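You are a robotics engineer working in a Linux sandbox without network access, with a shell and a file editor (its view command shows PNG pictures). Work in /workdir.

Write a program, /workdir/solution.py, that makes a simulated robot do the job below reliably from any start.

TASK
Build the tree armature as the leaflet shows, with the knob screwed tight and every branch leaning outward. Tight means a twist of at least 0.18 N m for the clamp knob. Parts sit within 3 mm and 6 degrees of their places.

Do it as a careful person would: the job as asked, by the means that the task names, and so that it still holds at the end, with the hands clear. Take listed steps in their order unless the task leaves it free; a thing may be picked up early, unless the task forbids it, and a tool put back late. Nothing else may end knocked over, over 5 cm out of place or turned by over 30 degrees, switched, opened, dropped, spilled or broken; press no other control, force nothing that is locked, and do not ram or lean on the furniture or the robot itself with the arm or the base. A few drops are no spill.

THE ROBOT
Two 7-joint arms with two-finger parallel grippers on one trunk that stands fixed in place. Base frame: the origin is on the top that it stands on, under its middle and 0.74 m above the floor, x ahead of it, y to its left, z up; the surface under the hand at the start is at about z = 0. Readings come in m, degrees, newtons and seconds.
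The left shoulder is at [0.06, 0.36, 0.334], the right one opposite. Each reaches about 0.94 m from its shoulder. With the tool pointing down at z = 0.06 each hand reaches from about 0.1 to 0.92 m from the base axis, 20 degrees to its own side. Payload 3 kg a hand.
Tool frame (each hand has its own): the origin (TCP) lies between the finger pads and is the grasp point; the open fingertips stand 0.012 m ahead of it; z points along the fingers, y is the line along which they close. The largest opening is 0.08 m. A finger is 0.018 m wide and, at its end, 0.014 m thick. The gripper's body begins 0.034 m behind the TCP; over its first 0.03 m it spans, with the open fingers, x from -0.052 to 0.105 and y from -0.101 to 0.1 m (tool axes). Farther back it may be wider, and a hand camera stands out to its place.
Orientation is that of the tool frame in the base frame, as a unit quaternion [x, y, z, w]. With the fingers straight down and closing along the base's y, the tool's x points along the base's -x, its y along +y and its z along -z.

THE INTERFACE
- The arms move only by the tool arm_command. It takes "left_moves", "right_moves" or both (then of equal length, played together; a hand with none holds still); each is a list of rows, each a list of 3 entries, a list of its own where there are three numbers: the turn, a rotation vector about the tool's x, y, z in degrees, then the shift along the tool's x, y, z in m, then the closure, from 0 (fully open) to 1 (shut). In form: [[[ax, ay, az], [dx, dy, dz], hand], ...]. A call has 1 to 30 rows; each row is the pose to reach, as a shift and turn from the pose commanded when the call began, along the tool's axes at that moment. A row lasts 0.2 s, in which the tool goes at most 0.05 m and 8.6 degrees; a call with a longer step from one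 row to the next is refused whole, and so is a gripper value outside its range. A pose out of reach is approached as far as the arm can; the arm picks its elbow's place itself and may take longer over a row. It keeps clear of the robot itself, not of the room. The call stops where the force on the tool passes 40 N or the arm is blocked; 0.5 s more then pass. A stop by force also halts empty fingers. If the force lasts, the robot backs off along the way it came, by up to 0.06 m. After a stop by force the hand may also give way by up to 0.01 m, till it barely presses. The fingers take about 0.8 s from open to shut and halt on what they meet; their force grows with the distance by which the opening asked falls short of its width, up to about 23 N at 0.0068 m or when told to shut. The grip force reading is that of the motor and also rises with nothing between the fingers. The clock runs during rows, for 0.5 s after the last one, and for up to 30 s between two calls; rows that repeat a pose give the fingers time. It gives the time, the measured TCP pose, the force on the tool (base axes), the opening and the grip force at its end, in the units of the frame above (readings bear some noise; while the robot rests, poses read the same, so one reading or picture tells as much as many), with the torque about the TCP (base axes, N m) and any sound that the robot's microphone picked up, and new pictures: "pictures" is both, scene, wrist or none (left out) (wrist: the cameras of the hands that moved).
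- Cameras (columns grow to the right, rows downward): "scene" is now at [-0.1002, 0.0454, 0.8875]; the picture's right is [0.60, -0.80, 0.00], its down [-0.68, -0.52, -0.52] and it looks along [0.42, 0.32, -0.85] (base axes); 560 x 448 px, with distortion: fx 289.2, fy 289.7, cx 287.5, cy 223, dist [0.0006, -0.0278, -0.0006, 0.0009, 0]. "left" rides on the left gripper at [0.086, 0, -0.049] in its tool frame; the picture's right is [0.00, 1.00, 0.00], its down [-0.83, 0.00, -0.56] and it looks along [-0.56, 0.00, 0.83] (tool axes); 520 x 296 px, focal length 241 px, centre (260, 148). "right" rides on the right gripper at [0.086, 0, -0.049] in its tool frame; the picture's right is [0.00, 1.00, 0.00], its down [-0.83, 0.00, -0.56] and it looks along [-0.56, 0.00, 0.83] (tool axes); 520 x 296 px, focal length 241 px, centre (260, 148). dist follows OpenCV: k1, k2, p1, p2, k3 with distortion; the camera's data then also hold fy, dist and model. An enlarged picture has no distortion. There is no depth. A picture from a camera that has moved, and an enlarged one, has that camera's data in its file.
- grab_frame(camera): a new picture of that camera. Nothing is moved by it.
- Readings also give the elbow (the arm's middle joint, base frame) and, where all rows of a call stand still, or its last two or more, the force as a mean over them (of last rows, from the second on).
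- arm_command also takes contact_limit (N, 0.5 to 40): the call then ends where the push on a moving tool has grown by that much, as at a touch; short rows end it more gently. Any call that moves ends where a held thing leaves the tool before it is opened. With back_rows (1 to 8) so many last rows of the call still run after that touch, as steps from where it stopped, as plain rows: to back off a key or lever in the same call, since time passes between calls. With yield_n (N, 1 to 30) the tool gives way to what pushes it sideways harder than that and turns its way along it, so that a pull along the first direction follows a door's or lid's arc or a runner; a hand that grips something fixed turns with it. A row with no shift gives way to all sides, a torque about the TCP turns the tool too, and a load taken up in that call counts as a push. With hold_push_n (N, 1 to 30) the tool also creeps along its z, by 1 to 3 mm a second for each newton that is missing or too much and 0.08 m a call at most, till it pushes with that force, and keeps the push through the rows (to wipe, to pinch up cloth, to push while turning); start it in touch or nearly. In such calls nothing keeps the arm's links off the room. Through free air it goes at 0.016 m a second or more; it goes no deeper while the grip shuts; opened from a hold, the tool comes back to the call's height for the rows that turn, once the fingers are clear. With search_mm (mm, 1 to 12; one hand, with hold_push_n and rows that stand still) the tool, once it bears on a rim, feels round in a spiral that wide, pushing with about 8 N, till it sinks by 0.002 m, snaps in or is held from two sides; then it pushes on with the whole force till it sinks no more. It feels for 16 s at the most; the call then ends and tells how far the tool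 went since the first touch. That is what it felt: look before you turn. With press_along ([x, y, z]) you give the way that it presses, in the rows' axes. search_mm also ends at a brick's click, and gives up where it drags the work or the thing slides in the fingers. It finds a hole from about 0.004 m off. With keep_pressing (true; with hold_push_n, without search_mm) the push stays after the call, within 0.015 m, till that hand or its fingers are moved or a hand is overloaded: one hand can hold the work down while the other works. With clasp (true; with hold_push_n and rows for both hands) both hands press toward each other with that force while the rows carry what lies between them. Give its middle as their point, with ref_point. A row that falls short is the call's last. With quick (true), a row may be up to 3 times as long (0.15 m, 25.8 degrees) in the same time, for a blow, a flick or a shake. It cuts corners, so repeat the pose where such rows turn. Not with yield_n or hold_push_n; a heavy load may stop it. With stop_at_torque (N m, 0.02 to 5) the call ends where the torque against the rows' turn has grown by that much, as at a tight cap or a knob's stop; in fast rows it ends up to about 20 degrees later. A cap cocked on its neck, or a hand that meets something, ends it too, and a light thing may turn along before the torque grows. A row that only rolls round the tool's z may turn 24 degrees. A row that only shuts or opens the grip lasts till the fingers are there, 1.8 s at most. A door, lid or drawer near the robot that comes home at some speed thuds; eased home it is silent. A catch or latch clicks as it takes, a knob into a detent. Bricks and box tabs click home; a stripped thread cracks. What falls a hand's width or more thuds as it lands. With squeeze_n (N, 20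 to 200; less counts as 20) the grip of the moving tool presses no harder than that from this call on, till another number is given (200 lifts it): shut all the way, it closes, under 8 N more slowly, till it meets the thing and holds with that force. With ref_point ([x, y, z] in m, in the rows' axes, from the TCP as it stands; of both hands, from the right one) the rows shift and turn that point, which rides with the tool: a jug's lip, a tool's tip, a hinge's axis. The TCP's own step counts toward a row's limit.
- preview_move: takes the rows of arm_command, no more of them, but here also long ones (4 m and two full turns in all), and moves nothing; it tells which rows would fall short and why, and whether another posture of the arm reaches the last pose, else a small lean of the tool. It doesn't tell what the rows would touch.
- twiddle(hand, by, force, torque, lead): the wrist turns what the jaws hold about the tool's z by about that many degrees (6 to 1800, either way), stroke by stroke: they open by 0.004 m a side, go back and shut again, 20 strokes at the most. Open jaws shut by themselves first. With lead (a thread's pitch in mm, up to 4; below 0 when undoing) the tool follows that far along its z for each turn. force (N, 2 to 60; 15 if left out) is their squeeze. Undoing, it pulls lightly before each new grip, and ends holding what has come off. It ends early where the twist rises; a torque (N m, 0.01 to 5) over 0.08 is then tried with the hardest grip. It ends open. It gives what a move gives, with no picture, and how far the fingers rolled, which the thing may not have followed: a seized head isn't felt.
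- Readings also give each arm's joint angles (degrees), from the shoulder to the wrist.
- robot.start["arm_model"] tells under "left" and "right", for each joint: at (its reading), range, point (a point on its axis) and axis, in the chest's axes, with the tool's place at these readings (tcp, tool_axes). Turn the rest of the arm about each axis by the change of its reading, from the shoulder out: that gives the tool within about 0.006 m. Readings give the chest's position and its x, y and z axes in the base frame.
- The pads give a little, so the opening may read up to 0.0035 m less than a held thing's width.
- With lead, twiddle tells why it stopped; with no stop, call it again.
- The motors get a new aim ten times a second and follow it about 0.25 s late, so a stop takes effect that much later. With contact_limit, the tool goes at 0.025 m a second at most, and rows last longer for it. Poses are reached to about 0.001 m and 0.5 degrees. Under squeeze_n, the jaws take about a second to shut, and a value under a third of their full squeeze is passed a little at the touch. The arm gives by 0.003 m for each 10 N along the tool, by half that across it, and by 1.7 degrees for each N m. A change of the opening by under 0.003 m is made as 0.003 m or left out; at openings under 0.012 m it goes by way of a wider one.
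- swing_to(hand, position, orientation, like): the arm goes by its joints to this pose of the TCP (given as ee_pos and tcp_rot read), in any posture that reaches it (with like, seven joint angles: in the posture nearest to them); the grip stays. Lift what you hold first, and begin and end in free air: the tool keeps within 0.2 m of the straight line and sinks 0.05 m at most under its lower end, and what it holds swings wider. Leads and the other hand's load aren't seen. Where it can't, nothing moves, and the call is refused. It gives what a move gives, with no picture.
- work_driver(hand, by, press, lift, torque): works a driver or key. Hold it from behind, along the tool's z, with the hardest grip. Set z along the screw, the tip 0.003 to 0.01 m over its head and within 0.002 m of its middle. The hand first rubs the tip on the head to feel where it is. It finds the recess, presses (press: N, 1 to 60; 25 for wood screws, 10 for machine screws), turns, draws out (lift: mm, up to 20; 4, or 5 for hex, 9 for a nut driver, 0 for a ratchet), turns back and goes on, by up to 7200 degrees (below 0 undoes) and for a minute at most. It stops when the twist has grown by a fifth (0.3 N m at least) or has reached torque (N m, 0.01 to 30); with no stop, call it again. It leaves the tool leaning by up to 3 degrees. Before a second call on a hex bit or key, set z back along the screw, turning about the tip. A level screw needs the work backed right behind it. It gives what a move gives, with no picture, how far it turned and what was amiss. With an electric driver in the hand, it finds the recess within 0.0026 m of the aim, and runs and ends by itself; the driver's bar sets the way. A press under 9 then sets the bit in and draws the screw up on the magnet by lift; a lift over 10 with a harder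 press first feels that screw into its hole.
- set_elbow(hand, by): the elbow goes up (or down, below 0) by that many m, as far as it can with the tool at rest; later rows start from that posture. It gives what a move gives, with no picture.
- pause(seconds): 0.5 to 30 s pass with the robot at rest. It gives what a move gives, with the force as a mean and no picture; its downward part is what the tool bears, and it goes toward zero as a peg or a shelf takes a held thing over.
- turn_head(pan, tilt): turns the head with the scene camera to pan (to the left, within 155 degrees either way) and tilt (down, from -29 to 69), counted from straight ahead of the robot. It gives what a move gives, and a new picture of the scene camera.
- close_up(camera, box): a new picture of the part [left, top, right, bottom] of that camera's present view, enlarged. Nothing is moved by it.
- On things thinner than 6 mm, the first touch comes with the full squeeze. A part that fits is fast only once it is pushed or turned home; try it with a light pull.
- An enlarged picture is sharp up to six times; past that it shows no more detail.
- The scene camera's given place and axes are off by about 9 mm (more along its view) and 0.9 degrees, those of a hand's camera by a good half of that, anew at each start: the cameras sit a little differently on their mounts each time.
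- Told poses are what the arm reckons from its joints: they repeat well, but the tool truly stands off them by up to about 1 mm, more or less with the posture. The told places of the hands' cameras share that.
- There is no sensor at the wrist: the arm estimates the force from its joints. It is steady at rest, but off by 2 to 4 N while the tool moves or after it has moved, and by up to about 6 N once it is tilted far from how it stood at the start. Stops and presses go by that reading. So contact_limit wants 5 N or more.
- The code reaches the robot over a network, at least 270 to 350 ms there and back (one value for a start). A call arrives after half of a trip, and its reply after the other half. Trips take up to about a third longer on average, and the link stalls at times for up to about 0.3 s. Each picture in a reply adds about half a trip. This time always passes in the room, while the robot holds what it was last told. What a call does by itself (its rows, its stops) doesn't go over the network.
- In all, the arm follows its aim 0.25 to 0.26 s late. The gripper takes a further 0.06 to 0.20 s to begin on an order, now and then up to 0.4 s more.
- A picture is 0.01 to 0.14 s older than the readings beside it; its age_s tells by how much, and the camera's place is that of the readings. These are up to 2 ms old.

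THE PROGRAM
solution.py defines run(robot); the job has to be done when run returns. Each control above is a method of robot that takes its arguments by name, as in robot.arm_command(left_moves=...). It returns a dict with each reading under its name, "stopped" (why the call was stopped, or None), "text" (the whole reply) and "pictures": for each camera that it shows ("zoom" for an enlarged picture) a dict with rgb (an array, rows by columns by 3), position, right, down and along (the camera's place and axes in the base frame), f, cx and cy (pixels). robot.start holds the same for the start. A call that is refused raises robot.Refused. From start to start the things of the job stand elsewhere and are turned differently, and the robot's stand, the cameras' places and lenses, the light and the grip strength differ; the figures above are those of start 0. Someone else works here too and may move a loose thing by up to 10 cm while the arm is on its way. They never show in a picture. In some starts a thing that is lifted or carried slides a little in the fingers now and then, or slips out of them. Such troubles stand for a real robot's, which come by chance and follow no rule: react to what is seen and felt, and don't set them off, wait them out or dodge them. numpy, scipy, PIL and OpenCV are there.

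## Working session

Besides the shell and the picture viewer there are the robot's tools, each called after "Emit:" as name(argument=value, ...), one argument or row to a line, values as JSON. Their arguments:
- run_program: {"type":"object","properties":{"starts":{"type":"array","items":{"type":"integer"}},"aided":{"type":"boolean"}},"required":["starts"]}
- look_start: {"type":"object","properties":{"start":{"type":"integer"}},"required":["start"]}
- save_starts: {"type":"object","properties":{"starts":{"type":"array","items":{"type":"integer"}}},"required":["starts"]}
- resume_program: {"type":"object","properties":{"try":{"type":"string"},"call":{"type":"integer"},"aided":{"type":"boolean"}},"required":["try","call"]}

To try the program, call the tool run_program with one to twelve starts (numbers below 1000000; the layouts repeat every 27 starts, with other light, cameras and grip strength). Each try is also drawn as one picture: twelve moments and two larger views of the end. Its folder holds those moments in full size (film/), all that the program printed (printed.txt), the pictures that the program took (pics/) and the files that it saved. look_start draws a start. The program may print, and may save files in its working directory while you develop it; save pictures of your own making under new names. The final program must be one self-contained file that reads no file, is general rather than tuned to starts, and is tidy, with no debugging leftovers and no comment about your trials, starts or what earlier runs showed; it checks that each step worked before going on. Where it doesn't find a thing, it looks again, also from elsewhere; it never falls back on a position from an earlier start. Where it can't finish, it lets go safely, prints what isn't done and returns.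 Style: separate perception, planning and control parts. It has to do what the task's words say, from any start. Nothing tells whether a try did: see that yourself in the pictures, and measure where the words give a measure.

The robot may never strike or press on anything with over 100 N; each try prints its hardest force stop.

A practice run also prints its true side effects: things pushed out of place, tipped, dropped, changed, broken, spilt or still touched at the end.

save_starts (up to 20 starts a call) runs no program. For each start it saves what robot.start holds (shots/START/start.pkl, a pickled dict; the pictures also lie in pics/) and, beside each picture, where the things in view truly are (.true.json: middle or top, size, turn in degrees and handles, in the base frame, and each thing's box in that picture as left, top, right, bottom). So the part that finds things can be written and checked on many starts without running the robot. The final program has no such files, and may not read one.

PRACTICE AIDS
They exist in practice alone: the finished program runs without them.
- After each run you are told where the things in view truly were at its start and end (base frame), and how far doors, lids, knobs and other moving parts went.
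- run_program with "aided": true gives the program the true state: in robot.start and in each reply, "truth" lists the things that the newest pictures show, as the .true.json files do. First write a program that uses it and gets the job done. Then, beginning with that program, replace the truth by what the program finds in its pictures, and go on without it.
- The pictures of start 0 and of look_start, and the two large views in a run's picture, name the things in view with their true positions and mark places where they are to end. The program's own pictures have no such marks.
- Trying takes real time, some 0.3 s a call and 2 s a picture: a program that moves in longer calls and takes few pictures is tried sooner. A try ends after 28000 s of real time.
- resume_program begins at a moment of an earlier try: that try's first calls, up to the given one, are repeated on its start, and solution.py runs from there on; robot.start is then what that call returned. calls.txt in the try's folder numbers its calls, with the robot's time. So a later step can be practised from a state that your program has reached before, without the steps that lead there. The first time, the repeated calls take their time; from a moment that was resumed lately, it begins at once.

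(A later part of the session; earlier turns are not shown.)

```bash
cd /workdir && ls -la . src dev && wc -l src/* && cat dev/mk.sh && cat src/a_geometry.py src/b_models.py
```

```text
.:
total 108
drwxr-xr-x  9 agent agent  4096 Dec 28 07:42 .
drwxr-xr-x 22 root  root   4096 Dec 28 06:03 ..
drwxr-xr-x  3 agent agent  4096 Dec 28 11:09 dev
drwxr-xr-x  2 agent agent  4096 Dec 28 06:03 pics
drwxr-xr-x 49 agent agent  4096 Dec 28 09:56 runs
drwxr-xr-x 16 agent agent  4096 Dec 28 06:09 shots
-rw-r--r--  1 agent agent 73051 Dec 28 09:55 solution.py
drwxr-xr-x  2 agent agent  4096 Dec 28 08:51 src
drwxr-xr-x  3 agent agent  4096 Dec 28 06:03 start0
drwxr-xr-x  3 agent agent  4096 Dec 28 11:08 tmp

dev:
total 116
drwxr-xr-x 3 agent agent 4096 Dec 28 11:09 .
drwxr-xr-x 9 agent agent 4096 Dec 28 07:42 ..
drwxr-xr-x 2 agent agent 4096 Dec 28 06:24 __pycache__
-rw-r--r-- 1 agent agent  982 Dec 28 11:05 calls.py
-rw-r--r-- 1 agent agent  878 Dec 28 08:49 draw.py
-rw-r--r-- 1 agent agent 3423 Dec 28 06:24 ex.py
-rw-r--r-- 1 agent agent 1755 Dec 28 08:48 fits.py
-rw-r--r-- 1 agent agent 2460 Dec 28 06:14 kin0.py
-rw-r--r-- 1 agent agent 2094 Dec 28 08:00 layouts.py
-rw-r--r-- 1 agent agent  847 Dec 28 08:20 logs.py
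-rw-r--r-- 1 agent agent 5028 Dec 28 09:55 logwrap.py
-rw-r--r-- 1 agent agent 1831 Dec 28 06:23 m1.py
-rw-r--r-- 1 agent agent 2470 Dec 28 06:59 m2.py
-rw-r--r-- 1 agent agent 1660 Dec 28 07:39 m3.py
-rw-r--r-- 1 agent agent 7146 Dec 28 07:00 meas.py
-rwxr-xr-x 1 agent agent  312 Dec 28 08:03 mk.sh
-rw-r--r-- 1 agent agent  603 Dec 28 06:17 mont.py
-rw-r--r-- 1 agent agent 1546 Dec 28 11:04 mosaic.py
-rw-r--r-- 1 agent agent  932 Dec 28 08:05 plot.py
-rw-r--r-- 1 agent agent 1418 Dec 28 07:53 t_id.py
-rw-r--r-- 1 agent agent 1124 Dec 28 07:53 t_id2.py
-rw-r--r-- 1 agent agent 1354 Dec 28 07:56 t_leaf.py
-rw-r--r-- 1 agent agent 2083 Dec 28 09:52 t_mock.py
-rw-r--r-- 1 agent agent 1743 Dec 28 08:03 t_plan.py
-rw-r--r-- 1 agent agent 1711 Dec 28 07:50 t_spot.py
-rw-r--r-- 1 agent agent  829 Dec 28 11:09 t_support.py
-rw-r--r-- 1 agent agent 1436 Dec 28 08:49 tune.py

src:
total 100
drwxr-xr-x 2 agent agent  4096 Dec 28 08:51 .
drwxr-xr-x 9 agent agent  4096 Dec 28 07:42 ..
-rw-r--r-- 1 agent agent  2368 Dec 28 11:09 a_geometry.py
-rw-r--r-- 1 agent agent 14208 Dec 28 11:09 b_models.py
-rw-r--r-- 1 agent agent  7511 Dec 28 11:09 c2_scene.py
-rw-r--r-- 1 agent agent 17014 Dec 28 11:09 c_perception.py
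-rw-r--r-- 1 agent agent  4141 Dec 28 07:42 d1_kinematics.py
-rw-r--r-- 1 agent agent 12328 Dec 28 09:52 d2_planner.py
-rw-r--r-- 1 agent agent  5097 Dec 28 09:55 e_control.py
-rw-r--r-- 1 agent agent 10960 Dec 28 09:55 f_job.py
   89 src/a_geometry.py
  306 src/b_models.py
  136 src/c2_scene.py
  310 src/c_perception.py
   77 src/d1_kinematics.py
  249 src/d2_planner.py
  123 src/e_control.py
  263 src/f_job.py
 1553 total
#!/bin/bash
cd /workdir
cat src/a_geometry.py src/b_models.py src/c_perception.py src/c2_scene.py src/d1_kinematics.py src/d2_planner.py $(ls src/e_*.py src/f_*.py 2>/dev/null) > tmp/k.py
if [ "$1" = dev ]; then cat tmp/k.py dev/logwrap.py > solution.py; fi
if [ "$1" = final ]; then cp tmp/k.py solution.py; fi
"""Builds the tree armature: post, rings, hubs, spacer, knob and branches.

Lengths are in mm and poses are 4 x 4 matrices in the base frame. The file has
six parts: geometry, models, perception, planning, control and the job itself.
"""
import itertools

import cv2
import numpy as np
from scipy.spatial.transform import Rotation

X, Y, Z = np.eye(3)


# ------------------------------------------------------------------ geometry

def frame(position=(0, 0, 0), rotation=np.eye(3)):
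    pose = np.eye(4)
    pose[:3, :3], pose[:3, 3] = rotation, position
    return pose


def shift(x=0.0, y=0.0, z=0.0):
    return frame((x, y, z))


def turn(axis, degrees):
    return frame(rotation=spin(axis, np.radians(degrees)))


def spin(axis, angle):
    """Rotation matrices about one axis, for one angle or an array of them (radians)."""
    cross = np.cross(np.eye(3), axis)
    angle = np.asarray(angle)[..., None, None]
    return np.eye(3) + np.sin(angle) * cross + (1 - np.cos(angle)) * (cross @ cross)


def inverse(pose):
    return np.linalg.inv(pose)


def apply(pose, points):
    return np.asarray(points) @ pose[:3, :3].T + pose[:3, 3]


def unit(vectors):
    return vectors / np.maximum(np.linalg.norm(vectors, axis=-1, keepdims=True), 1e-9)


def nudge(step):
    """The pose change for a shift (mm) and a rotation vector (degrees)."""
    return frame(step[:3], Rotation.from_rotvec(step[3:], degrees=True).as_matrix())


def difference(start, goal):
    """Shift and rotation vector that lead from one pose to another, in the first one's axes."""
    change = inverse(start) @ goal
    return np.r_[change[:3, 3], Rotation.from_matrix(change[:3, :3]).as_rotvec(degrees=True)]


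def distance(a, b):
    return np.linalg.norm(a[:3, 3] - b[:3, 3])


def raised(pose, height):
    return shift(z=height) @ pose


def heading(pose):
    return np.degrees(np.arctan2(pose[1, 0], pose[0, 0]))


def lean(pose):
    return np.degrees(np.arccos(np.clip(pose[2, 2], -1, 1)))


def levelled(pose):
    return shift(*pose[:2, 3]) @ turn(Z, heading(pose))


def is_level(pose):
    """Whether a thing in this pose stands on the table."""
    return lean(pose) < 6 and abs(pose[2, 3]) < 5


def pointing_down(x, y, z, yaw):
    """A tool pose with the fingers down and the camera towards the given direction."""
    return shift(x, y, z) @ turn(Z, yaw) @ turn(X, 180)


# -------------------------------------------------------------------- models

def rectangle(length, width):
    return np.array([(1, 1), (-1, 1), (-1, -1), (1, -1)]) * (length / 2, width / 2)


def circle(diameter, count=36):
    angles = np.arange(count) * 2 * np.pi / count
    return np.c_[np.cos(angles), np.sin(angles)] * diameter / 2


def level(outline, z):
    return np.c_[outline, np.full(len(outline), z)]


class Shape:
    """Convex solids, and sample points along the edges that a camera can see.

    A row of `samples` holds a point, the edge's direction, the normals of the two faces
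    that meet there and the point at which its visibility is tested. A smooth edge lies
    on a round wall and shows only where it is the outline.
    """

    def __init__(self, spacing=2.5):
        self.spacing = spacing
        self.samples, self.smooth = np.zeros((0, 5, 3)), np.zeros(0, bool)
        self.planes, self.first_planes, self.solids = np.zeros((0, 4)), [], []
        self.corners, self.middle, self.radius = np.zeros((0, 3)), np.zeros(3), 0.0

    def edge(self, a, b, one, other, smooth=False, offset=0):
        count = max(1, round(np.linalg.norm(b - a) / self.spacing) - 1)
        points = np.linspace(a, b, count + 2)[1:-1]
        rows = np.stack(np.broadcast_arrays(points, unit(b - a), one, other, points + offset), 1)
        self.samples = np.concatenate([self.samples, rows])
        self.smooth = np.r_[self.smooth, [smooth] * count]

    def prism(self, outline, low, high, place=np.eye(4), edges=('foot', 'wall', 'top'), solid=True):
        foot, top = apply(place, level(outline, low)), apply(place, level(outline, high))
        up = place[:3, 2]
        walls = unit(np.cross(np.roll(foot, -1, 0) - foot, up))
        for i in range(len(outline)):
            if 'foot' in edges:
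                self.edge(foot[i - 1], foot[i], walls[i - 1], -up)
            if 'top' in edges:
                self.edge(top[i - 1], top[i], walls[i - 1], up)
            if 'wall' in edges:
                self.edge(foot[i], top[i], walls[i - 1], walls[i], smooth=len(outline) > 8)
        if solid:
            self.solid(foot, top)
        return self

    def solid(self, foot, top):
        up = unit(top[0] - foot[0])
        normals = np.vstack([unit(np.cross(np.roll(foot, -1, 0) - foot, up)), up, -up])
        self.first_planes.append(len(self.planes))
        self.planes = np.vstack([self.planes, np.c_[normals, (normals * np.vstack([foot, top[0], foot[0]])).sum(1)]])
        self.solids.append(np.vstack([foot, top]))
        self.corners = np.vstack(self.solids)
        self.middle = (self.corners.min(0) + self.corners.max(0)) / 2
        self.radius = np.linalg.norm(self.corners - self.middle, axis=1).max()

    def join(self, other, place):
        samples = other.samples @ place[:3, :3].T
        samples[:, ::4] += place[:3, 3]
        self.samples, self.smooth = np.concatenate([self.samples, samples]), np.r_[self.smooth, other.smooth]
        for corners in other.solids:
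            self.solid(*np.split(apply(place, corners), 2))

    def hole(self, mouth, z, bore=None, depth=0.0, up=Z):
        """The rim of a hole in the face at height z and, below it, the end of its chamfer."""
        rim = level(mouth, z)
        for i in range(len(rim)):
            self.edge(rim[i - 1], rim[i], up, up)
            if bore is not None:
                inner = level(bore, z - depth * up[2])
                self.edge(inner[i - 1], inner[i], up, up, offset=depth * up)
        return self

    def socket(self, outer, mouth, bore, low, high, at=(0, 0)):
        self.prism(rectangle(outer, outer) + at, low, high)
        return self.hole(rectangle(mouth, mouth) + at, high, rectangle(bore, bore) + at, (mouth - bore) / 2)

    def gap(self, points):
        """About how far points lie outside the nearest solid."""
        heights = points @ self.planes[:, :3].T - self.planes[:, 3]
        return np.maximum.reduceat(heights, self.first_planes, axis=1).min(1)

    def hides(self, points, eye):
        """Which points are hidden from the eye by one of the solids."""
        inside = self.planes[:, 3] - 0.15 - points @ self.planes[:, :3].T
        slope = unit(eye - points) @ self.planes[:, :3].T
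        reach = inside / np.where(np.abs(slope) < 1e-9, 1e-9, slope)
        enter = np.maximum.reduceat(np.where(slope < 0, reach, -np.inf), self.first_planes, axis=1)
        leave = np.minimum.reduceat(np.where(slope < 0, np.inf, reach), self.first_planes, axis=1)
        ahead = enter < np.linalg.norm(eye - points, axis=1)[:, None]
        return ((enter < leave) & (leave > 0.3) & ahead).any(1)

    def shown_to(self, eye):
        """Which of the edge samples an eye can see."""
        points, _, one, other, probes = np.moveaxis(self.samples, 1, 0)
        facing = [((eye - points) * normal).sum(1) > 0 for normal in (one, other)]
        shown = np.where(self.smooth, facing[0] != facing[1], facing[0] | facing[1])
        shown[shown] = ~self.hides(probes[shown], eye)
        return shown


class Kind:
    """A sort of thing: its shape, how it is spotted from above and how it is gripped.

    `inside` and `outside` are points that do and don't show its colour. It looks the same
    after a turn by `symmetry` degrees. `rests` are the turns in which it lies after a fall.
    """

    def __init__(self, shape, colour=None, inside=(), outside=(), symmetry=360, grips=(), rests=(np.eye(4),)):
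        self.shape, self.colour, self.symmetry, self.grips = shape, colour, symmetry, grips
        self.inside, self.outside = np.array(inside, float), np.array(outside, float)
        self.rests = [raised(rest, -min(apply(rest, shape.corners)[:, 2], default=0)) for rest in rests]


class Grip:
    """A tool pose in a thing's frame, the thing's width there, the jaws' opening round it
    and a price for choosing it."""

    def __init__(self, pose, width, cost=0.0, opening=None):
        self.pose, self.width, self.cost = pose, width, cost
        self.opening = opening or min(2 * width, width + 18, 80)

    def variant(self, tilt, narrow):
        """The grip leaning about its closing line, with the fingertips no deeper than before."""
        lift = 12 * np.cos(np.radians(tilt)) + 9 * abs(np.sin(np.radians(tilt))) - 12
        cost = self.cost + (tilt / 22) ** 2 + (tilt < 0) + 2 * narrow
        return Grip(self.pose @ shift(z=-lift) @ turn(Y, tilt), self.width, cost, narrow and self.width + 7)


def grips_round(z, width, step, first=0, cost=0.0):
    return [Grip(pointing_down(0, 0, z, yaw), width, cost) for yaw in range(first, 360, step)]


def square_ring(side):
    corners = rectangle(side, side)
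    return np.vstack([corners, (corners + np.roll(corners, 1, 0)) / 2])


def make_board():
    shape = Shape(7).prism(rectangle(169.4, 169.4), 0, 20).prism(rectangle(90, 90), 20, 24, edges=('top',))
    shape.spacing = 2.5
    shape.socket(25.6, 19.6, 16.3, 24, 45)
    inside = np.vstack([square_ring(110), square_ring(155)])
    outside = np.vstack([square_ring(70), square_ring(205)])
    return Kind(shape, 'wood', level(inside, 20), level(outside, 20), 90, grips_round(44, 25.6, 90))


def make_post():
    square = rectangle(15.7, 15.7)
    shape = Shape().prism(square, 0, 20.2).prism(rectangle(28, 28), 20.2, 24.2)
    shape.prism(circle(8, 12), 141.2, 152.8, edges=('wall', 'top'))
    shape.prism(square, 24.2, 141.2, edges=('top',))
    shape.spacing = 5
    shape.prism(square, 24.2, 141.2, edges=('wall',), solid=False)
    return Kind(shape, symmetry=90, grips=grips_round(125, 16, 90), rests=[turn(Y, 93)])


def make_ring(diameter):
    shape = Shape().prism(circle(diameter), 1, 15, edges=('foot', 'wall')).hole(circle(diameter - 2), 16)
    shape.spacing = 1.5
    shape.hole(rectangle(19.2, 19.2), 16, rectangle(16.6, 16.6), 1.3)
    inside, outside = circle(diameter - 7, 16), np.vstack([circle(diameter + 10, 16), circle(4, 6)])
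    return Kind(shape, 'brown', level(inside, 16), level(outside, 16), 90, grips_round(17, diameter, 30))


def make_hub(colour, count, radius, grips):
    shape = Shape().socket(26, 19.2, 16.6, 0, 20)
    inside = [square_ring(22)]
    for at in circle(2 * radius, count):
        shape.socket(18, 12.5, 10, 0, 20, at)
        arm = rectangle(radius - 22, 10) + (radius / 2 + 2, 0)
        shape.prism(arm, 0, 13.5, turn(Z, np.degrees(np.arctan2(at[1], at[0]))), ('top',) if count > 2 else ())
        inside += [square_ring(14) + at, [at * 0.55]]
    inside = np.vstack(inside)
    around = np.vstack([circle(size, 24) for size in (44, 64, 84, 2 * radius + 36)])
    outside = around[np.abs(shape.gap(level(around, 10)) - 12) < 6]
    return Kind(shape, colour, level(inside, 18), level(outside, 18), 360 // count, grips)


def make_spacer():
    shape = Shape().socket(24, 19.2, 16.6, 0, 30)
    inside = np.vstack([square_ring(18), square_ring(8)])
    return Kind(shape, 'dark', level(inside, 26), level(circle(46, 16), 26), 90, grips_round(24, 24, 90),
                rests=[np.eye(4), turn(Y, 90)])


def make_knob():
    shape = Shape().prism(circle(22.5, 24), 0, 8, edges=('foot', 'wall')).prism(circle(30), 8, 20)
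    shape.hole(circle(8, 16), 20)
    inside = np.vstack([circle(23, 12), circle(10, 4)])
    return Kind(shape, 'dark', level(inside, 16), level(circle(44, 16), 16), 0, grips_round(19, 30, 30))


def make_branch(pieces, holds):
    """A square rod that bends towards +x; a piece is its length and its angle from upright.

    Standing, it is gripped from above at one of the holds; lying, from the side that is up.
    """
    shape, start = Shape(), np.zeros(3)
    grips = [Grip(pointing_down(x, 0, z, 0), 9, 2 * i) for i, (x, z) in enumerate(holds)]
    for i, (length, angle) in enumerate(pieces):
        place = frame(start) @ turn(Y, angle)
        shape.spacing = 1.3
        shape.prism(rectangle(9, 9), 0, length, place, ('foot',) * (i == 0) + ('top',) * (i == len(pieces) - 1))
        shape.spacing = 3
        shape.prism(rectangle(9, 9), 0, length, place, ('wall',), solid=False)
        start = apply(place, length * Z)
        for side, out in itertools.product((1, -1), (9.5, 11.5) if i else ()):
            sideways = frame((0, side * out, length - 17), np.c_[-Z, side * X, -side * Y])
            grips.append(Grip(place @ sideways, 9, out - 6, 22))
    return Kind(shape, grips=grips, rests=[turn(X, 90), turn(X, -90)])


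def make_holder():
    shape = Shape(7).prism(rectangle(280, 73), 0, 22)
    along = np.arange(-130, 131, 20)
    inside = [(u, v) for u in along for v in (-28, 28)]
    outside = [(u, v) for u in along for v in (-50, 50)] + [(u, v) for u in (-152, 152) for v in range(-25, 26, 10)]
    return Kind(shape, 'brown', level(inside, 22), level(outside, 22), 180)


def make_leaflet():
    """A sheet on a stand, facing -y. It is spotted by the boards that are printed on it."""
    sheet = shift(y=-96.5) @ turn(X, 63)
    shape = Shape(5)
    side = np.array([(-96.5, 0), (96.5, 0), (96.5, 200), (40, 268)])
    shape.prism(side, -210, 210, frame(rotation=np.c_[Y, Z, X]), edges=())
    shape.prism(rectangle(420, 297) + (0, 148.5), -1, 0, sheet, ('top',), solid=False)
    for patch in ([(112, 29), (188, 29), (188, 106), (112, 106)], [(5, 44), (59, 20), (97, 52), (48, 73)],
                  [(-198, 191), (-143, 169), (-102, 200), (-158, 222)]):
        shape.prism(np.array(patch), -1, 0, sheet, ('top',), solid=False)
    inside = {40: (-160, -70, -28, 25, 78, 122, 178), 92: (122, 135, 165, 178), 174: (-75, -22, 22, 78, 124, 172)}
    outside = {40: (-105, -3, 103, 198), 92: (-180, -120, -95, -5, 10, 95, 198), 174: (-195, -102, 0, 103, 195)}
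    inside, outside = (apply(sheet, [(u, v, 0) for v in rows for u in rows[v]]) for rows in (inside, outside))
    return Kind(shape, 'wood', inside, outside)


def make_fingers(opening):
    """The two fingers in the tool's frame, a little oversize."""
    shape = Shape()
    for side in (1, -1):
        for width, thick, out, low, high in ((20, 16, 7.5, -13, 13), (24, 20, 16, -36, -10)):
            shape.prism(rectangle(width, thick) + (0, side * (opening / 2 + out)), low, high, edges=())
    return shape


BOARD, HOLDER, LEAFLET, POST = make_board(), make_holder(), make_leaflet(), make_post()
RINGS = [make_ring(diameter) for diameter in (58, 48, 38)]
FOUR_WAY_HUB = make_hub('green', 4, 43, grips_round(18, 36.5, 90, 45))
TWO_WAY_HUB = make_hub('yellow', 2, 26, grips_round(18, 26, 180) + grips_round(18, 70, 180, 90, cost=2))
SPACER, KNOB = make_spacer(), make_knob()
LONG_BRANCH = make_branch([(43, 0), (45.5, 58), (39, 29)], holds=[(12, 50), (28, 61)])
SHORT_BRANCH = make_branch([(43, 0), (40.4, 40)], holds=[(10, 55)])


class Thing:
    """One thing. It rides with its carrier, if it has one. Its pose is None while unknown;
    then `last` is where it got lost, and `likely` are poses in which it may well be."""

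    def __init__(self, name, kind, carrier=None, local=None):
        self.name, self.kind, self.shape = name, kind, kind.shape
        self.carrier, self.local = carrier, local
        self.last, self.likely = None, []

    @property
    def pose(self):
        if self.carrier is None:
            return self.local
        return None if self.carrier.pose is None else self.carrier.pose @ self.local

    @pose.setter
    def pose(self, pose):
        self.local = pose if self.carrier is None else inverse(self.carrier.pose) @ pose

    @property
    def middle(self):
        return apply(self.pose, self.shape.middle)

    @property
    def corners(self):
        return apply(self.pose, self.shape.corners)

    @property
    def root(self):
        """The thing on the table that this one stands on, or itself."""
        return self.carrier.root if isinstance(self.carrier, Thing) else self

    def rides_on(self, other):
        return self is other or (isinstance(self.carrier, Thing) and self.carrier.rides_on(other))

    def hand_to(self, carrier):
        pose, self.carrier = self.pose, carrier
        self.pose = pose

    def lose(self):
        self.last = self.pose
        self.carrier = self.local = None

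    def gap(self, points):
        return self.shape.gap(apply(inverse(self.pose), points))
```

```bash
cd /workdir && cat src/c_perception.py src/c2_scene.py
```

```text
# ---------------------------------------------------------------- perception

ON_TABLE = np.array([1, 1, 0, 0, 0, 1.0])
FALLEN_SLACK = np.array([3, 3, 5, 6, 6, 4.0])
SURE = 0.5
GRAIN = 0.5
MAP_CELL = 3
MAP_X, MAP_Y = np.meshgrid(np.arange(0, 750, MAP_CELL), np.arange(-300, 870, MAP_CELL))


def edge_maps(image):
    """Edge strength from 0 to 1, in one map for each of eight directions of the normal."""
    dx, dy = (cv2.Sobel(image, cv2.CV_32F, i, 1 - i, scale=1 / 8) for i in (1, 0))
    xx, xy, yy = (cv2.GaussianBlur(p.sum(2), (0, 0), 1) for p in (dx * dx, dx * dy, dy * dy))
    angles = np.arange(8, dtype=np.float32)[:, None, None] * np.pi / 4
    across = np.sqrt(np.maximum((xx - yy) * np.cos(angles) + 2 * xy * np.sin(angles), 0))
    return across / (across + 0.04 + 0.3 * np.sqrt(xx + yy))


def edge_channel(normals):
    return np.round(np.arctan2(normals[:, 1], normals[:, 0]) / np.pi * 8).astype(int) % 8


class Camera:
    """A hand's camera: its pose on the tool, its lens, and the table's colour as it sees it."""

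    def __init__(self, picture, tool):
        axes = Rotation.from_matrix(np.c_[picture['right'], picture['down'], picture['along']]).as_matrix()
        self.mount = inverse(tool) @ frame(1000 * np.array(picture['position']), axes)
        self.f, self.centre = picture['f'], np.array([picture['cx'], picture['cy']])
        self.size = np.array(picture['rgb'].shape[1::-1])
        self.white = None

    def box(self, tool, points):
        """The part of the picture to enlarge so that it shows the points, or all of it."""
        middle, half = self.size / 2, self.size / 2
        if points is not None:
            local = apply(inverse(tool @ self.mount), points)
            pixels = np.clip(local[:, :2] / np.maximum(local[:, 2:], 1) * self.f + self.centre, 0, self.size)
            half = half * np.clip(((np.ptp(pixels, axis=0) + 30) / self.size).max(), 0.3, 1)
            middle = np.clip((pixels.min(0) + pixels.max(0)) / 2, half, self.size - half)
        return [int(round(value)) for value in (*(middle - half), *(middle + half))]


class View:
    """One picture, with the pose of the tool that carried the camera."""

    def __init__(self, picture, camera, tool, opening):
        self.camera, self.tool = camera, tool
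        self.f, self.centre = picture['f'], np.array([picture['cx'], picture['cy']]) - 0.5
        self.image = cv2.GaussianBlur(np.log(picture['rgb'].astype(np.float32) + 10), (0, 0), 0.8)
        self.size = np.array(self.image.shape[1::-1])
        self.fingers = Thing('fingers', Kind(make_fingers(opening)), None, tool)
        self.grain = np.median(np.linalg.norm(np.diff(self.image, axis=1), axis=2))
        self.edges = edge_maps(self.image)

    @property
    def pose(self):
        return self.tool @ self.camera.mount

    def project(self, points):
        local = apply(inverse(self.pose), points)
        return local[..., :2] / np.maximum(local[..., 2:], 1) * self.f + self.centre

    def covers(self, pixels, border=3):
        return ((pixels > border) & (pixels < self.size - 1 - border)).all(-1)

    def scale(self, point):
        """Pixels per mm at a point."""
        return self.f / max(apply(inverse(self.pose), point)[2], 30)

    def colour(self, name):
        """Where the picture shows a colour, judged against the table."""
        red, green, blue = np.moveaxis(self.image - self.camera.white, 2, 0)
        warm, yellow = red - green, green - blue
        if name == 'dark':
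            around = cv2.morphologyEx(green, cv2.MORPH_CLOSE, np.ones((51, 51)))
            return (green < around - 0.5) & (green < -0.55) & (np.abs(warm) < 0.12) & (yellow < 0.1)
        return {'green': warm < -0.15,
                'yellow': (yellow > 0.42) & (warm > 0),
                'brown': (warm > 0.13) & (yellow > 0.13) & (yellow < 2.2 * warm),
                'wood': (warm > 0.02) & (yellow > 0.09) & (yellow > 1.55 * warm) & (yellow < 0.5)}[name]

    def clear(self, things=(), height=0):
        """Where neither the fingers nor these things hide what lies at a height."""
        mask = np.ones(self.size[::-1], np.uint8)
        for thing in [self.fingers, *things]:
            for solid in thing.shape.solids:
                corners = apply(thing.pose, solid)
                if corners[:, 2].max() > height - 3:
                    pixels = self.project(np.maximum(corners, (-np.inf, -np.inf, height)))
                    hull = cv2.convexHull(np.clip(pixels, -3000, 3000).round().astype(np.int32))
                    cv2.fillConvexPoly(mask, hull, 0)
                    cv2.polylines(mask, [hull], True, 0, 24 if thing is self.fingers else 3)
        return mask

    def sample(self, picture, points):
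        """A picture's values at a grid of points in the room."""
        return cv2.remap(picture.astype(np.float32), self.project(points).astype(np.float32), None, cv2.INTER_LINEAR)

    def weight(self, points, things):
        """How well the view shows a level grid of points: the steeper the better."""
        steep = unit(self.pose[:3, 3] - points)[..., 2] ** 3
        return steep * self.sample(self.clear(things, points[0, 0, 2]), points)


def table_colour(views):
    return np.median(np.vstack([view.image[view.clear() > 0] for view in views]), axis=0)


def visible_samples(view, shape, pose, others):
    """The shape's edge samples that the view shows: their points and directions."""
    eye = view.pose[:3, 3]
    points, directions, _, _, probes = np.moveaxis(shape.samples, 1, 0)
    seen = shape.shown_to(apply(inverse(pose), eye)) & view.covers(view.project(apply(pose, points)))
    sight = apply(pose, shape.middle) - eye
    for thing in [view.fingers, *others]:
        nearest = eye + sight * np.clip((thing.middle - eye) @ sight / (sight @ sight), 0, 1)
        if np.linalg.norm(thing.middle - nearest) < thing.shape.radius + shape.radius:
            back = inverse(thing.pose)
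            seen[seen] = ~thing.shape.hides(apply(back @ pose, probes[seen]), apply(back, eye))
    return points[seen], directions[seen]


def linearise(view, pose, samples, pivot):
    """Pixels and edge normals of samples, and how the pixels move with a nudge of the pivot."""
    points, directions = apply(pose, samples[0]), samples[1] @ pose[:3, :3].T
    pixels = view.project(points)
    normals = unit(view.project(points + 0.1 * directions) - pixels)[:, ::-1] * (1, -1)
    axes, arms = pivot[:3, :3].T, points - pivot[:3, 3]
    moves = [*axes, *(np.radians(np.cross(axis, arms)) for axis in axes)]
    return pixels, normals, np.stack([(view.project(points + 0.01 * m) - pixels) / 0.01 for m in moves], -1)


def nearest_edges(view, pixels, normals, spread, length):
    """Offset (pixels) and strength of the likeliest edge of that length along each normal."""
    offsets = np.arange(-np.ceil(2.5 * spread) - 2, np.ceil(2.5 * spread) + 2.1, 0.5)
    profile = 0
    for side in np.linspace(-length / 2, length / 2, 5):
        at = (pixels + side * normals[:, ::-1] * (1, -1))[:, None] + offsets[:, None] * normals[:, None]
        profile = profile + cv2.remap(view.image, at.astype(np.float32), None, cv2.INTER_CUBIC,
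                                      borderMode=cv2.BORDER_REPLICATE) / 5
    slope, offsets = np.linalg.norm(profile[:, 2:] - profile[:, :-2], axis=2), offsets[2:-2]
    before, here, after = slope[:, :-2], slope[:, 1:-1], slope[:, 2:]
    height = np.maximum(here - GRAIN * view.grain, 0)
    strength = ((here >= before) & (here > after)) * height / (height + 0.04)
    best = np.arange(len(pixels)), (strength * np.exp(-0.5 * (offsets / spread) ** 2)).argmax(1)
    fine = 0.25 * (before - after)[best] / np.minimum((before - 2 * here + after)[best], -1e-9)
    return offsets[best[1]] + np.clip(fine, -0.3, 0.3), strength[best]


def edge_equations(view, pose, samples, pivot, spread):
    """Weighted linear equations for the nudge that lays the samples on the picture's edges."""
    pixels, normals, motion = linearise(view, pose, samples, pivot)
    scale = view.scale(apply(pose, samples[0].mean(0)))
    spread *= max(1, 0.25 * scale)
    offsets, strength = nearest_edges(view, pixels, normals, spread, max(4, 1.8 * scale))
    weight = strength / (1 + (offsets / spread) ** 2) / np.hypot(spread, 0.2 * scale)
    support = np.clip(4 * strength - 0.4, 0, 1) * (np.abs(offsets) < 0.8 + 0.15 * scale)
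    return np.einsum('ni,nij->nj', normals, motion) * weight[:, None], offsets * weight, support


def coarse_search(view, pose, samples, pivot, slack):
    """The nudge, within the slack, that lays the most samples on edges of their direction."""
    every = 1 + len(samples[0]) // 160
    pixels, normals, motion = linearise(view, pose, (samples[0][::every], samples[1][::every]), pivot)
    _, sizes, ways = np.linalg.svd((motion * slack).reshape(-1, 6) / np.sqrt(len(pixels)), full_matrices=False)
    cell = max(1.5, np.prod(5 * np.maximum(sizes[:3], 1)) ** (1 / 3) / 19)
    ticks = [np.arange(-int(2.5 * s / cell), int(2.5 * s / cell) + 1) * cell / max(s, 1e-6) for s in sizes[:3]]
    grid = np.stack(np.meshgrid(*ticks), -1).reshape(-1, 3)
    grid = grid[(grid ** 2).sum(1) < 7.5]
    steps = grid @ ways[:3] * slack
    moved = (pixels + (steps @ motion.reshape(-1, 6).T).reshape(len(steps), -1, 2)).round().astype(int)
    moved = np.clip(moved, 0, view.size - 1)
    maps = view.edges
    if cell > 2:
        maps = np.array([cv2.GaussianBlur(m, (0, 0), 0.4 * cell) for m in maps])
    scores = maps[edge_channel(normals), moved[..., 1], moved[..., 0]].mean(1) * (1 - 0.015 * (grid ** 2).sum(1))
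    return steps[scores.argmax()], cell


class Match:
    """A fitted pose, the share of its edge samples that the picture bears out, and their number."""

    def __init__(self, pose, support=0.0, count=0):
        self.pose, self.support, self.count = pose, support, count


def fit(views, shape, guess, slack, others=(), pivot=None):
    """Fits a shape to pictures. The slack is the guess's likely error in the pivot's axes."""
    pivot = frame(guess[:3, 3]) if pivot is None else pivot
    slack = np.maximum(slack, 1e-3)
    local, total = inverse(pivot) @ guess, np.zeros(6)
    for spread in (None, 2.0, 1.5, 1.2, 1.0, 1.0):
        moved = pivot @ nudge(total)
        if spread in (None, 2.0, 1.2):
            shown = {view: visible_samples(view, shape, moved @ local, others) for view in views}
            shown = {view: samples for view, samples in shown.items() if len(samples[0]) >= 12}
            if not shown:
                return Match(guess)
        if spread is None:
            best = max(shown, key=lambda view: len(shown[view][0]))
            total, cell = coarse_search(best, guess, shown[best], pivot, slack)
            continue
        equations = [edge_equations(view, moved @ local, samples, frame(moved[:3, 3], pivot[:3, :3]),
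                                    max(spread, 0.6 * cell)) for view, samples in shown.items()]
        rows, offsets, support = map(np.concatenate, zip(*equations))
        cell /= 2
        total = total + np.linalg.solve(rows.T @ rows + np.diag(slack ** -2), rows.T @ offsets - total / slack ** 2)
    return Match(pivot @ nudge(total) @ local, support.mean(), len(offsets))


def adjust(sightings, things):
    """Refines the cameras' mounts and the poses of things on the table, all together.

    A sighting is a view, a thing and its match in that view.
    """
    cameras = list(dict.fromkeys(view.camera for view, _, _ in sightings))
    unknowns = cameras + list(dict.fromkeys(thing for _, thing, _ in sightings))
    slack = np.concatenate([(5, 5, 5, 0.6, 0.6, 0.6) if u in cameras else 20 * ON_TABLE + 0.01 for u in unknowns])
    total = np.zeros(len(slack))
    seen = [inverse(view.pose) @ match.pose for view, _, match in sightings]
    samples = [visible_samples(view, thing.shape, match.pose, [t for t in things if t is not thing])
               for view, thing, match in sightings]
    for spread in (None, None, 2.0, 1.5, 1.2, 1.0, 1.0):
        normal, right = np.diag(slack ** -2), -total / slack ** 2
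        for (view, thing, _), local, points in zip(sightings, seen, samples):
            if spread is None:
                pixels, normals, motion = linearise(view, thing.pose, points, thing.pose)
                offsets = ((view.project(apply(view.pose @ local, points[0])) - pixels) * normals).sum(1) / 3
                rows = np.einsum('ni,nij->nj', normals, motion) / 3
            else:
                rows, offsets, _ = edge_equations(view, thing.pose, points, thing.pose, spread)
            between = inverse(thing.pose) @ view.pose
            carry = np.array([difference(np.eye(4), between @ nudge(-0.01 * e) @ inverse(between))
                              for e in np.eye(6)]).T / 0.01
            rows = np.hstack([rows @ carry, rows])
            at = np.concatenate([6 * unknowns.index(u) + np.arange(6) for u in (view.camera, thing)])
            normal[np.ix_(at, at)] += rows.T @ rows
            right[at] += rows.T @ offsets
        step = np.linalg.solve(normal, right)
        total += step
        for unknown, change in zip(unknowns, step.reshape(-1, 6)):
            if unknown in cameras:
                unknown.mount = unknown.mount @ nudge(change)
            else:
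                unknown.pose = unknown.pose @ nudge(change)


def top_view(views, colour, height, others):
    """A map of the table: which share of the views show the colour at that height."""
    points = np.dstack([MAP_X, MAP_Y, np.full(MAP_X.shape, height)])
    weights = np.array([view.weight(points, others) for view in views])
    return (weights * [view.sample(view.colour(colour), points) for view in views]).sum(0) / (weights.sum(0) + 0.02)


def peaks(found, count, least, apart):
    """The best of rows (score, x, y, yaw) that lie apart, as scores and poses."""
    poses = []
    while len(poses) < count and len(found) and found[:, 0].max() > least:
        score, x, y, yaw = found[found[:, 0].argmax()]
        poses.append((score, shift(x, y) @ turn(Z, yaw)))
        found = found[np.hypot(found[:, 1] - x, found[:, 2] - y) > apart]
    return poses


def spot(views, kind, others, count):
    """The likeliest poses of a kind of thing on the table, by its coloured pattern."""
    points = np.vstack([kind.inside, kind.outside])
    weights = np.r_[[1 / len(kind.inside)] * len(kind.inside), [-1 / len(kind.outside)] * len(kind.outside)]
    heights, layer = np.unique(points[:, 2].round(), return_inverse=True)
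    maps = np.array([top_view(views, kind.colour, height, others) for height in heights])
    size = np.linalg.norm(points[:, :2], axis=1).max()
    stride = 1 + int(size / 70)
    cells = stride * np.argwhere(maps[layer[0], ::stride, ::stride] > 0.3)
    found = []
    for yaw in np.arange(0, max(kind.symmetry, 1), min(15, 500 / size)):
        offsets = np.round(apply(turn(Z, yaw), points)[:, 1::-1] / MAP_CELL).astype(int)
        at = np.clip((cells - offsets[0])[:, None] + offsets, 0, np.array(MAP_X.shape) - 1)
        scores = maps[layer, at[..., 0], at[..., 1]] @ weights
        found.append(np.c_[scores, (cells - offsets[0])[:, ::-1] * MAP_CELL + (MAP_X[0, 0], MAP_Y[0, 0]),
                           np.full(len(cells), yaw)])
    return peaks(np.vstack(found), count, 0.25, 0.7 * size)


def spot_outline(views, shape, rest, near, others, cell=1.5):
    """The likeliest poses near a point of a shape that lies in a given way, by its edges from above."""
    rest = shift(*-apply(rest, shape.middle)[:2]) @ rest
    samples = shape.samples[shape.shown_to(apply(inverse(rest), 2000 * Z))]
    samples = samples[::1 + len(samples) // 80]
    ticks, margin = np.arange(-330, 330, cell), int(shape.radius / cell) + 1
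    xs, ys = np.meshgrid(near[0] + ticks, near[1] + ticks)
    points = np.dstack([xs, ys, np.full(xs.shape, np.median(apply(rest, samples[:, 0])[:, 2]))])
    weights = [cv2.erode(view.weight(points, others), np.ones((3, 3))) for view in views]
    maps = sum(edge_maps(view.sample(view.image, points)) * weight for view, weight in zip(views, weights))
    maps = np.array([cv2.GaussianBlur(m, (0, 0), 0.8) for m in maps / (sum(weights) + 0.05)], np.float32)

    def window(image, column=0, row=0):
        return image[margin + row:len(ticks) - margin + row:2, margin + column:len(ticks) - margin + column:2]

    yaws, scores = np.arange(0, 360, 5), []
    for yaw in yaws:
        pose = turn(Z, yaw) @ rest
        offsets = np.round(apply(pose, samples[:, 0])[:, :2] / cell).astype(int)
        channels = edge_channel(np.cross(samples[:, 1] @ pose[:3, :3].T, Z))
        scores.append(sum(window(maps[c], *offset) for c, offset in zip(channels, offsets)) / len(samples))
    found = np.dstack([np.max(scores, 0), window(xs), window(ys), yaws[np.argmax(scores, 0)]]).reshape(-1, 4)
    on_table = (found[:, 1:3] < (MAP_X.max(), MAP_Y.max())).all(1) & (found[:, 1] > 0)
    return [(score, pose @ rest) for score, pose in peaks(found[on_table], 2, 0.1, 12)]


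def best_fit(view, kind, guess, slack, others):
    """Fits a thing on the table; where its outline hides its turn, every turn is tried."""
    if kind not in RINGS and kind is not SPACER:
        return fit([view], kind.shape, guess, slack, others)
    slack = np.r_[slack[:5], 6]
    matches = [fit([view], kind.shape, guess @ turn(Z, angle), slack, others) for angle in range(0, 90, 15)]
    return max(matches, key=lambda match: match.support)


def sight(views, thing, guess, slack, others, most=4):
    """Fits a thing in the views that show it best, and gives the sightings and their support."""
    def merit(view):
        shown = len(visible_samples(view, thing.shape, guess, others)[0])
        middle = apply(guess, thing.shape.middle)
        return shown * view.scale(middle) * unit(view.pose[:3, 3] - middle)[2]

    merits = np.array([merit(view) for view in views])
    chosen = [views[i] for i in np.argsort(-merits)[:most] if merits[i] > 0.2 * merits.max()]
    sightings = [(view, thing, best_fit(view, thing.kind, guess, slack, others)) for view in chosen]
    sightings.sort(key=lambda sighting: -sighting[2].support)
    support = np.mean([match.support for _, _, match in sightings[:2]] or 0)
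    return [s for s in sightings if s[2].support > 0.4 and distance(s[2].pose, sightings[0][2].pose) < 25], support


class Scene:
    """The things of the job, and where they are believed to be."""

    def __init__(self):
        self.board, self.holder, self.leaflet = Thing('board', BOARD), Thing('holder', HOLDER), Thing('leaflet', LEAFLET)
        self.rings = [Thing(f'{size} ring', kind) for size, kind in zip(('large', 'medium', 'small'), RINGS)]
        self.lower_hub, self.upper_hub = Thing('four-way hub', FOUR_WAY_HUB), Thing('two-way hub', TWO_WAY_HUB)
        self.spacer, self.knob = Thing('spacer', SPACER), Thing('knob', KNOB)
        self.post = Thing('post', POST, self.holder, shift(116.3, -8.5, 5))
        slots = [shift(38 * i - 120, -9, 5) @ turn(Z, 90) @ turn(Y, 3) for i in range(6)]
        self.long_branches = [Thing('long branch', LONG_BRANCH, self.holder, slot) for slot in slots[:4]]
        self.short_branches = [Thing('short branch', SHORT_BRANCH, self.holder, slot) for slot in slots[4:]]
        self.things = [self.board, self.leaflet, self.holder, *self.rings, self.lower_hub, self.upper_hub,
                       self.spacer, self.knob, self.post, *self.long_branches, *self.short_branches]

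    def known(self, *without):
        return [thing for thing in self.things if thing.pose is not None and thing not in without]

    def missing(self):
        return [thing for thing in self.things if thing.local is None]

    def group(self, base):
        """A thing with all that it carries: the members, and their joint shape."""
        members, shape = [thing for thing in self.things if thing.rides_on(base)], Shape()
        for member in members:
            shape.join(member.shape, inverse(base.pose) @ member.pose)
        return members, shape

    def identify(self, views, thing, least, error=3, most=4):
        """Finds a missing thing on the table, apart from the known ones. Gives its sightings, if any."""
        best, best_worth, others = [], 0, self.known()
        free = [(score, pose) for score, pose in spot(views, thing.kind, others, 12)
                if all(other.gap([pose[:3, 3] + 8 * Z])[0] > 6 for other in others)]
        for score, pose in free[:4]:
            if score + 1 > best_worth:
                thing.pose = pose
                sightings, support = sight(views, thing, pose, error * ON_TABLE, self.known(thing), most)
                if support > least and score + support > best_worth:
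                    best, best_worth = sightings, score + support
        thing.pose = best[0][2].pose if best else None
        if best and any(other.carrier is thing for other in self.things):
            self.orient(views, thing)
            best, _ = sight(views, thing, thing.pose, ON_TABLE, self.known(thing), most)
        return best

    def orient(self, views, base):
        """Tells by what a thing carries which way round it stands."""
        members, shape = self.group(base)
        matches = [fit(views, shape, pose, (6, 2, 0, 0, 0, 1), self.known(*members), pose)
                   for pose in (base.pose @ turn(Z, angle) for angle in range(0, 360, base.kind.symmetry))]
        base.pose = max(matches, key=lambda match: match.support).pose

    def recover(self, views, part, least):
        """Finds a part that has fallen or been moved, however and on whatever it lies."""
        others, kind = self.known(), part.kind
        guesses = list(part.likely)
        for rest, ground in itertools.product(kind.rests, (0, 22)):
            spotted = spot_outline(views, kind.shape, raised(rest, ground), part.last[:2, 3], others)
            guesses += [pose for _, pose in spotted]
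        if kind.colour:
            guesses += [pose @ turn(Z, angle) for _, pose in spot(views, kind, others, 2) for angle in (0, 30, 60)]
        best = Match(None, least)
        for pose in guesses:
            for slack in (FALLEN_SLACK, FALLEN_SLACK / 2):
                match = fit(views, kind.shape, pose, slack, others, frame(apply(pose, kind.shape.middle)))
                pose = match.pose
            if match.support > best.support and match.count > 0.6 * len(kind.shape.samples):
                best = match
        part.pose = levelled(best.pose) if best.pose is not None and is_level(best.pose) else best.pose

    def calibrate(self, views):
        """Finds all things in views from all round, and corrects the cameras' mounts by them."""
        for camera in {view.camera for view in views}:
            camera.white = table_colour([view for view in views if view.camera is camera])
        sightings = self.identify(views, self.board, 0.4, error=6, most=8)
        if sightings:
            adjust(sightings, [self.board])
            sightings, _ = sight(views, self.board, self.board.pose, 2 * ON_TABLE, [], 8)
        sightings += self.find(views, 0.4)
        sure = [sighting for sighting in sightings if sighting[1] is not self.leaflet]
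        if sure:
            adjust(sure, self.known())

    def find(self, views, least):
        """Looks for the missing things, and gives the sightings of those that stand as at first."""
        sightings = []
        for thing in self.missing():
            if thing.last is None or thing in (self.board, self.holder):
                sightings += self.identify(views, thing, least)
            elif len(views) > 1:
                self.recover(views, thing, least)
        return sightings

    def refit(self, view, thing, slack, pivot=None, whole=False):
        """Corrects a thing's pose from a view, and tells whether the view bears it out."""
        members, shape = self.group(thing) if whole else ([thing], thing.shape)
        others, best = self.known(*members), Match(None, SURE)
        for widening in (1, 2, 4):
            wide = widening * np.array(slack)
            if thing.carrier is None and not whole:
                match = best_fit(view, thing.kind, thing.pose, wide, others)
            else:
                match = fit([view], shape, thing.pose, wide, others, pivot)
            if match.support > best.support + 0.05:
                best = match
            if best.support > 0.75:
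                break
        if best.pose is not None:
            thing.pose = best.pose
        return best.pose is not None
```

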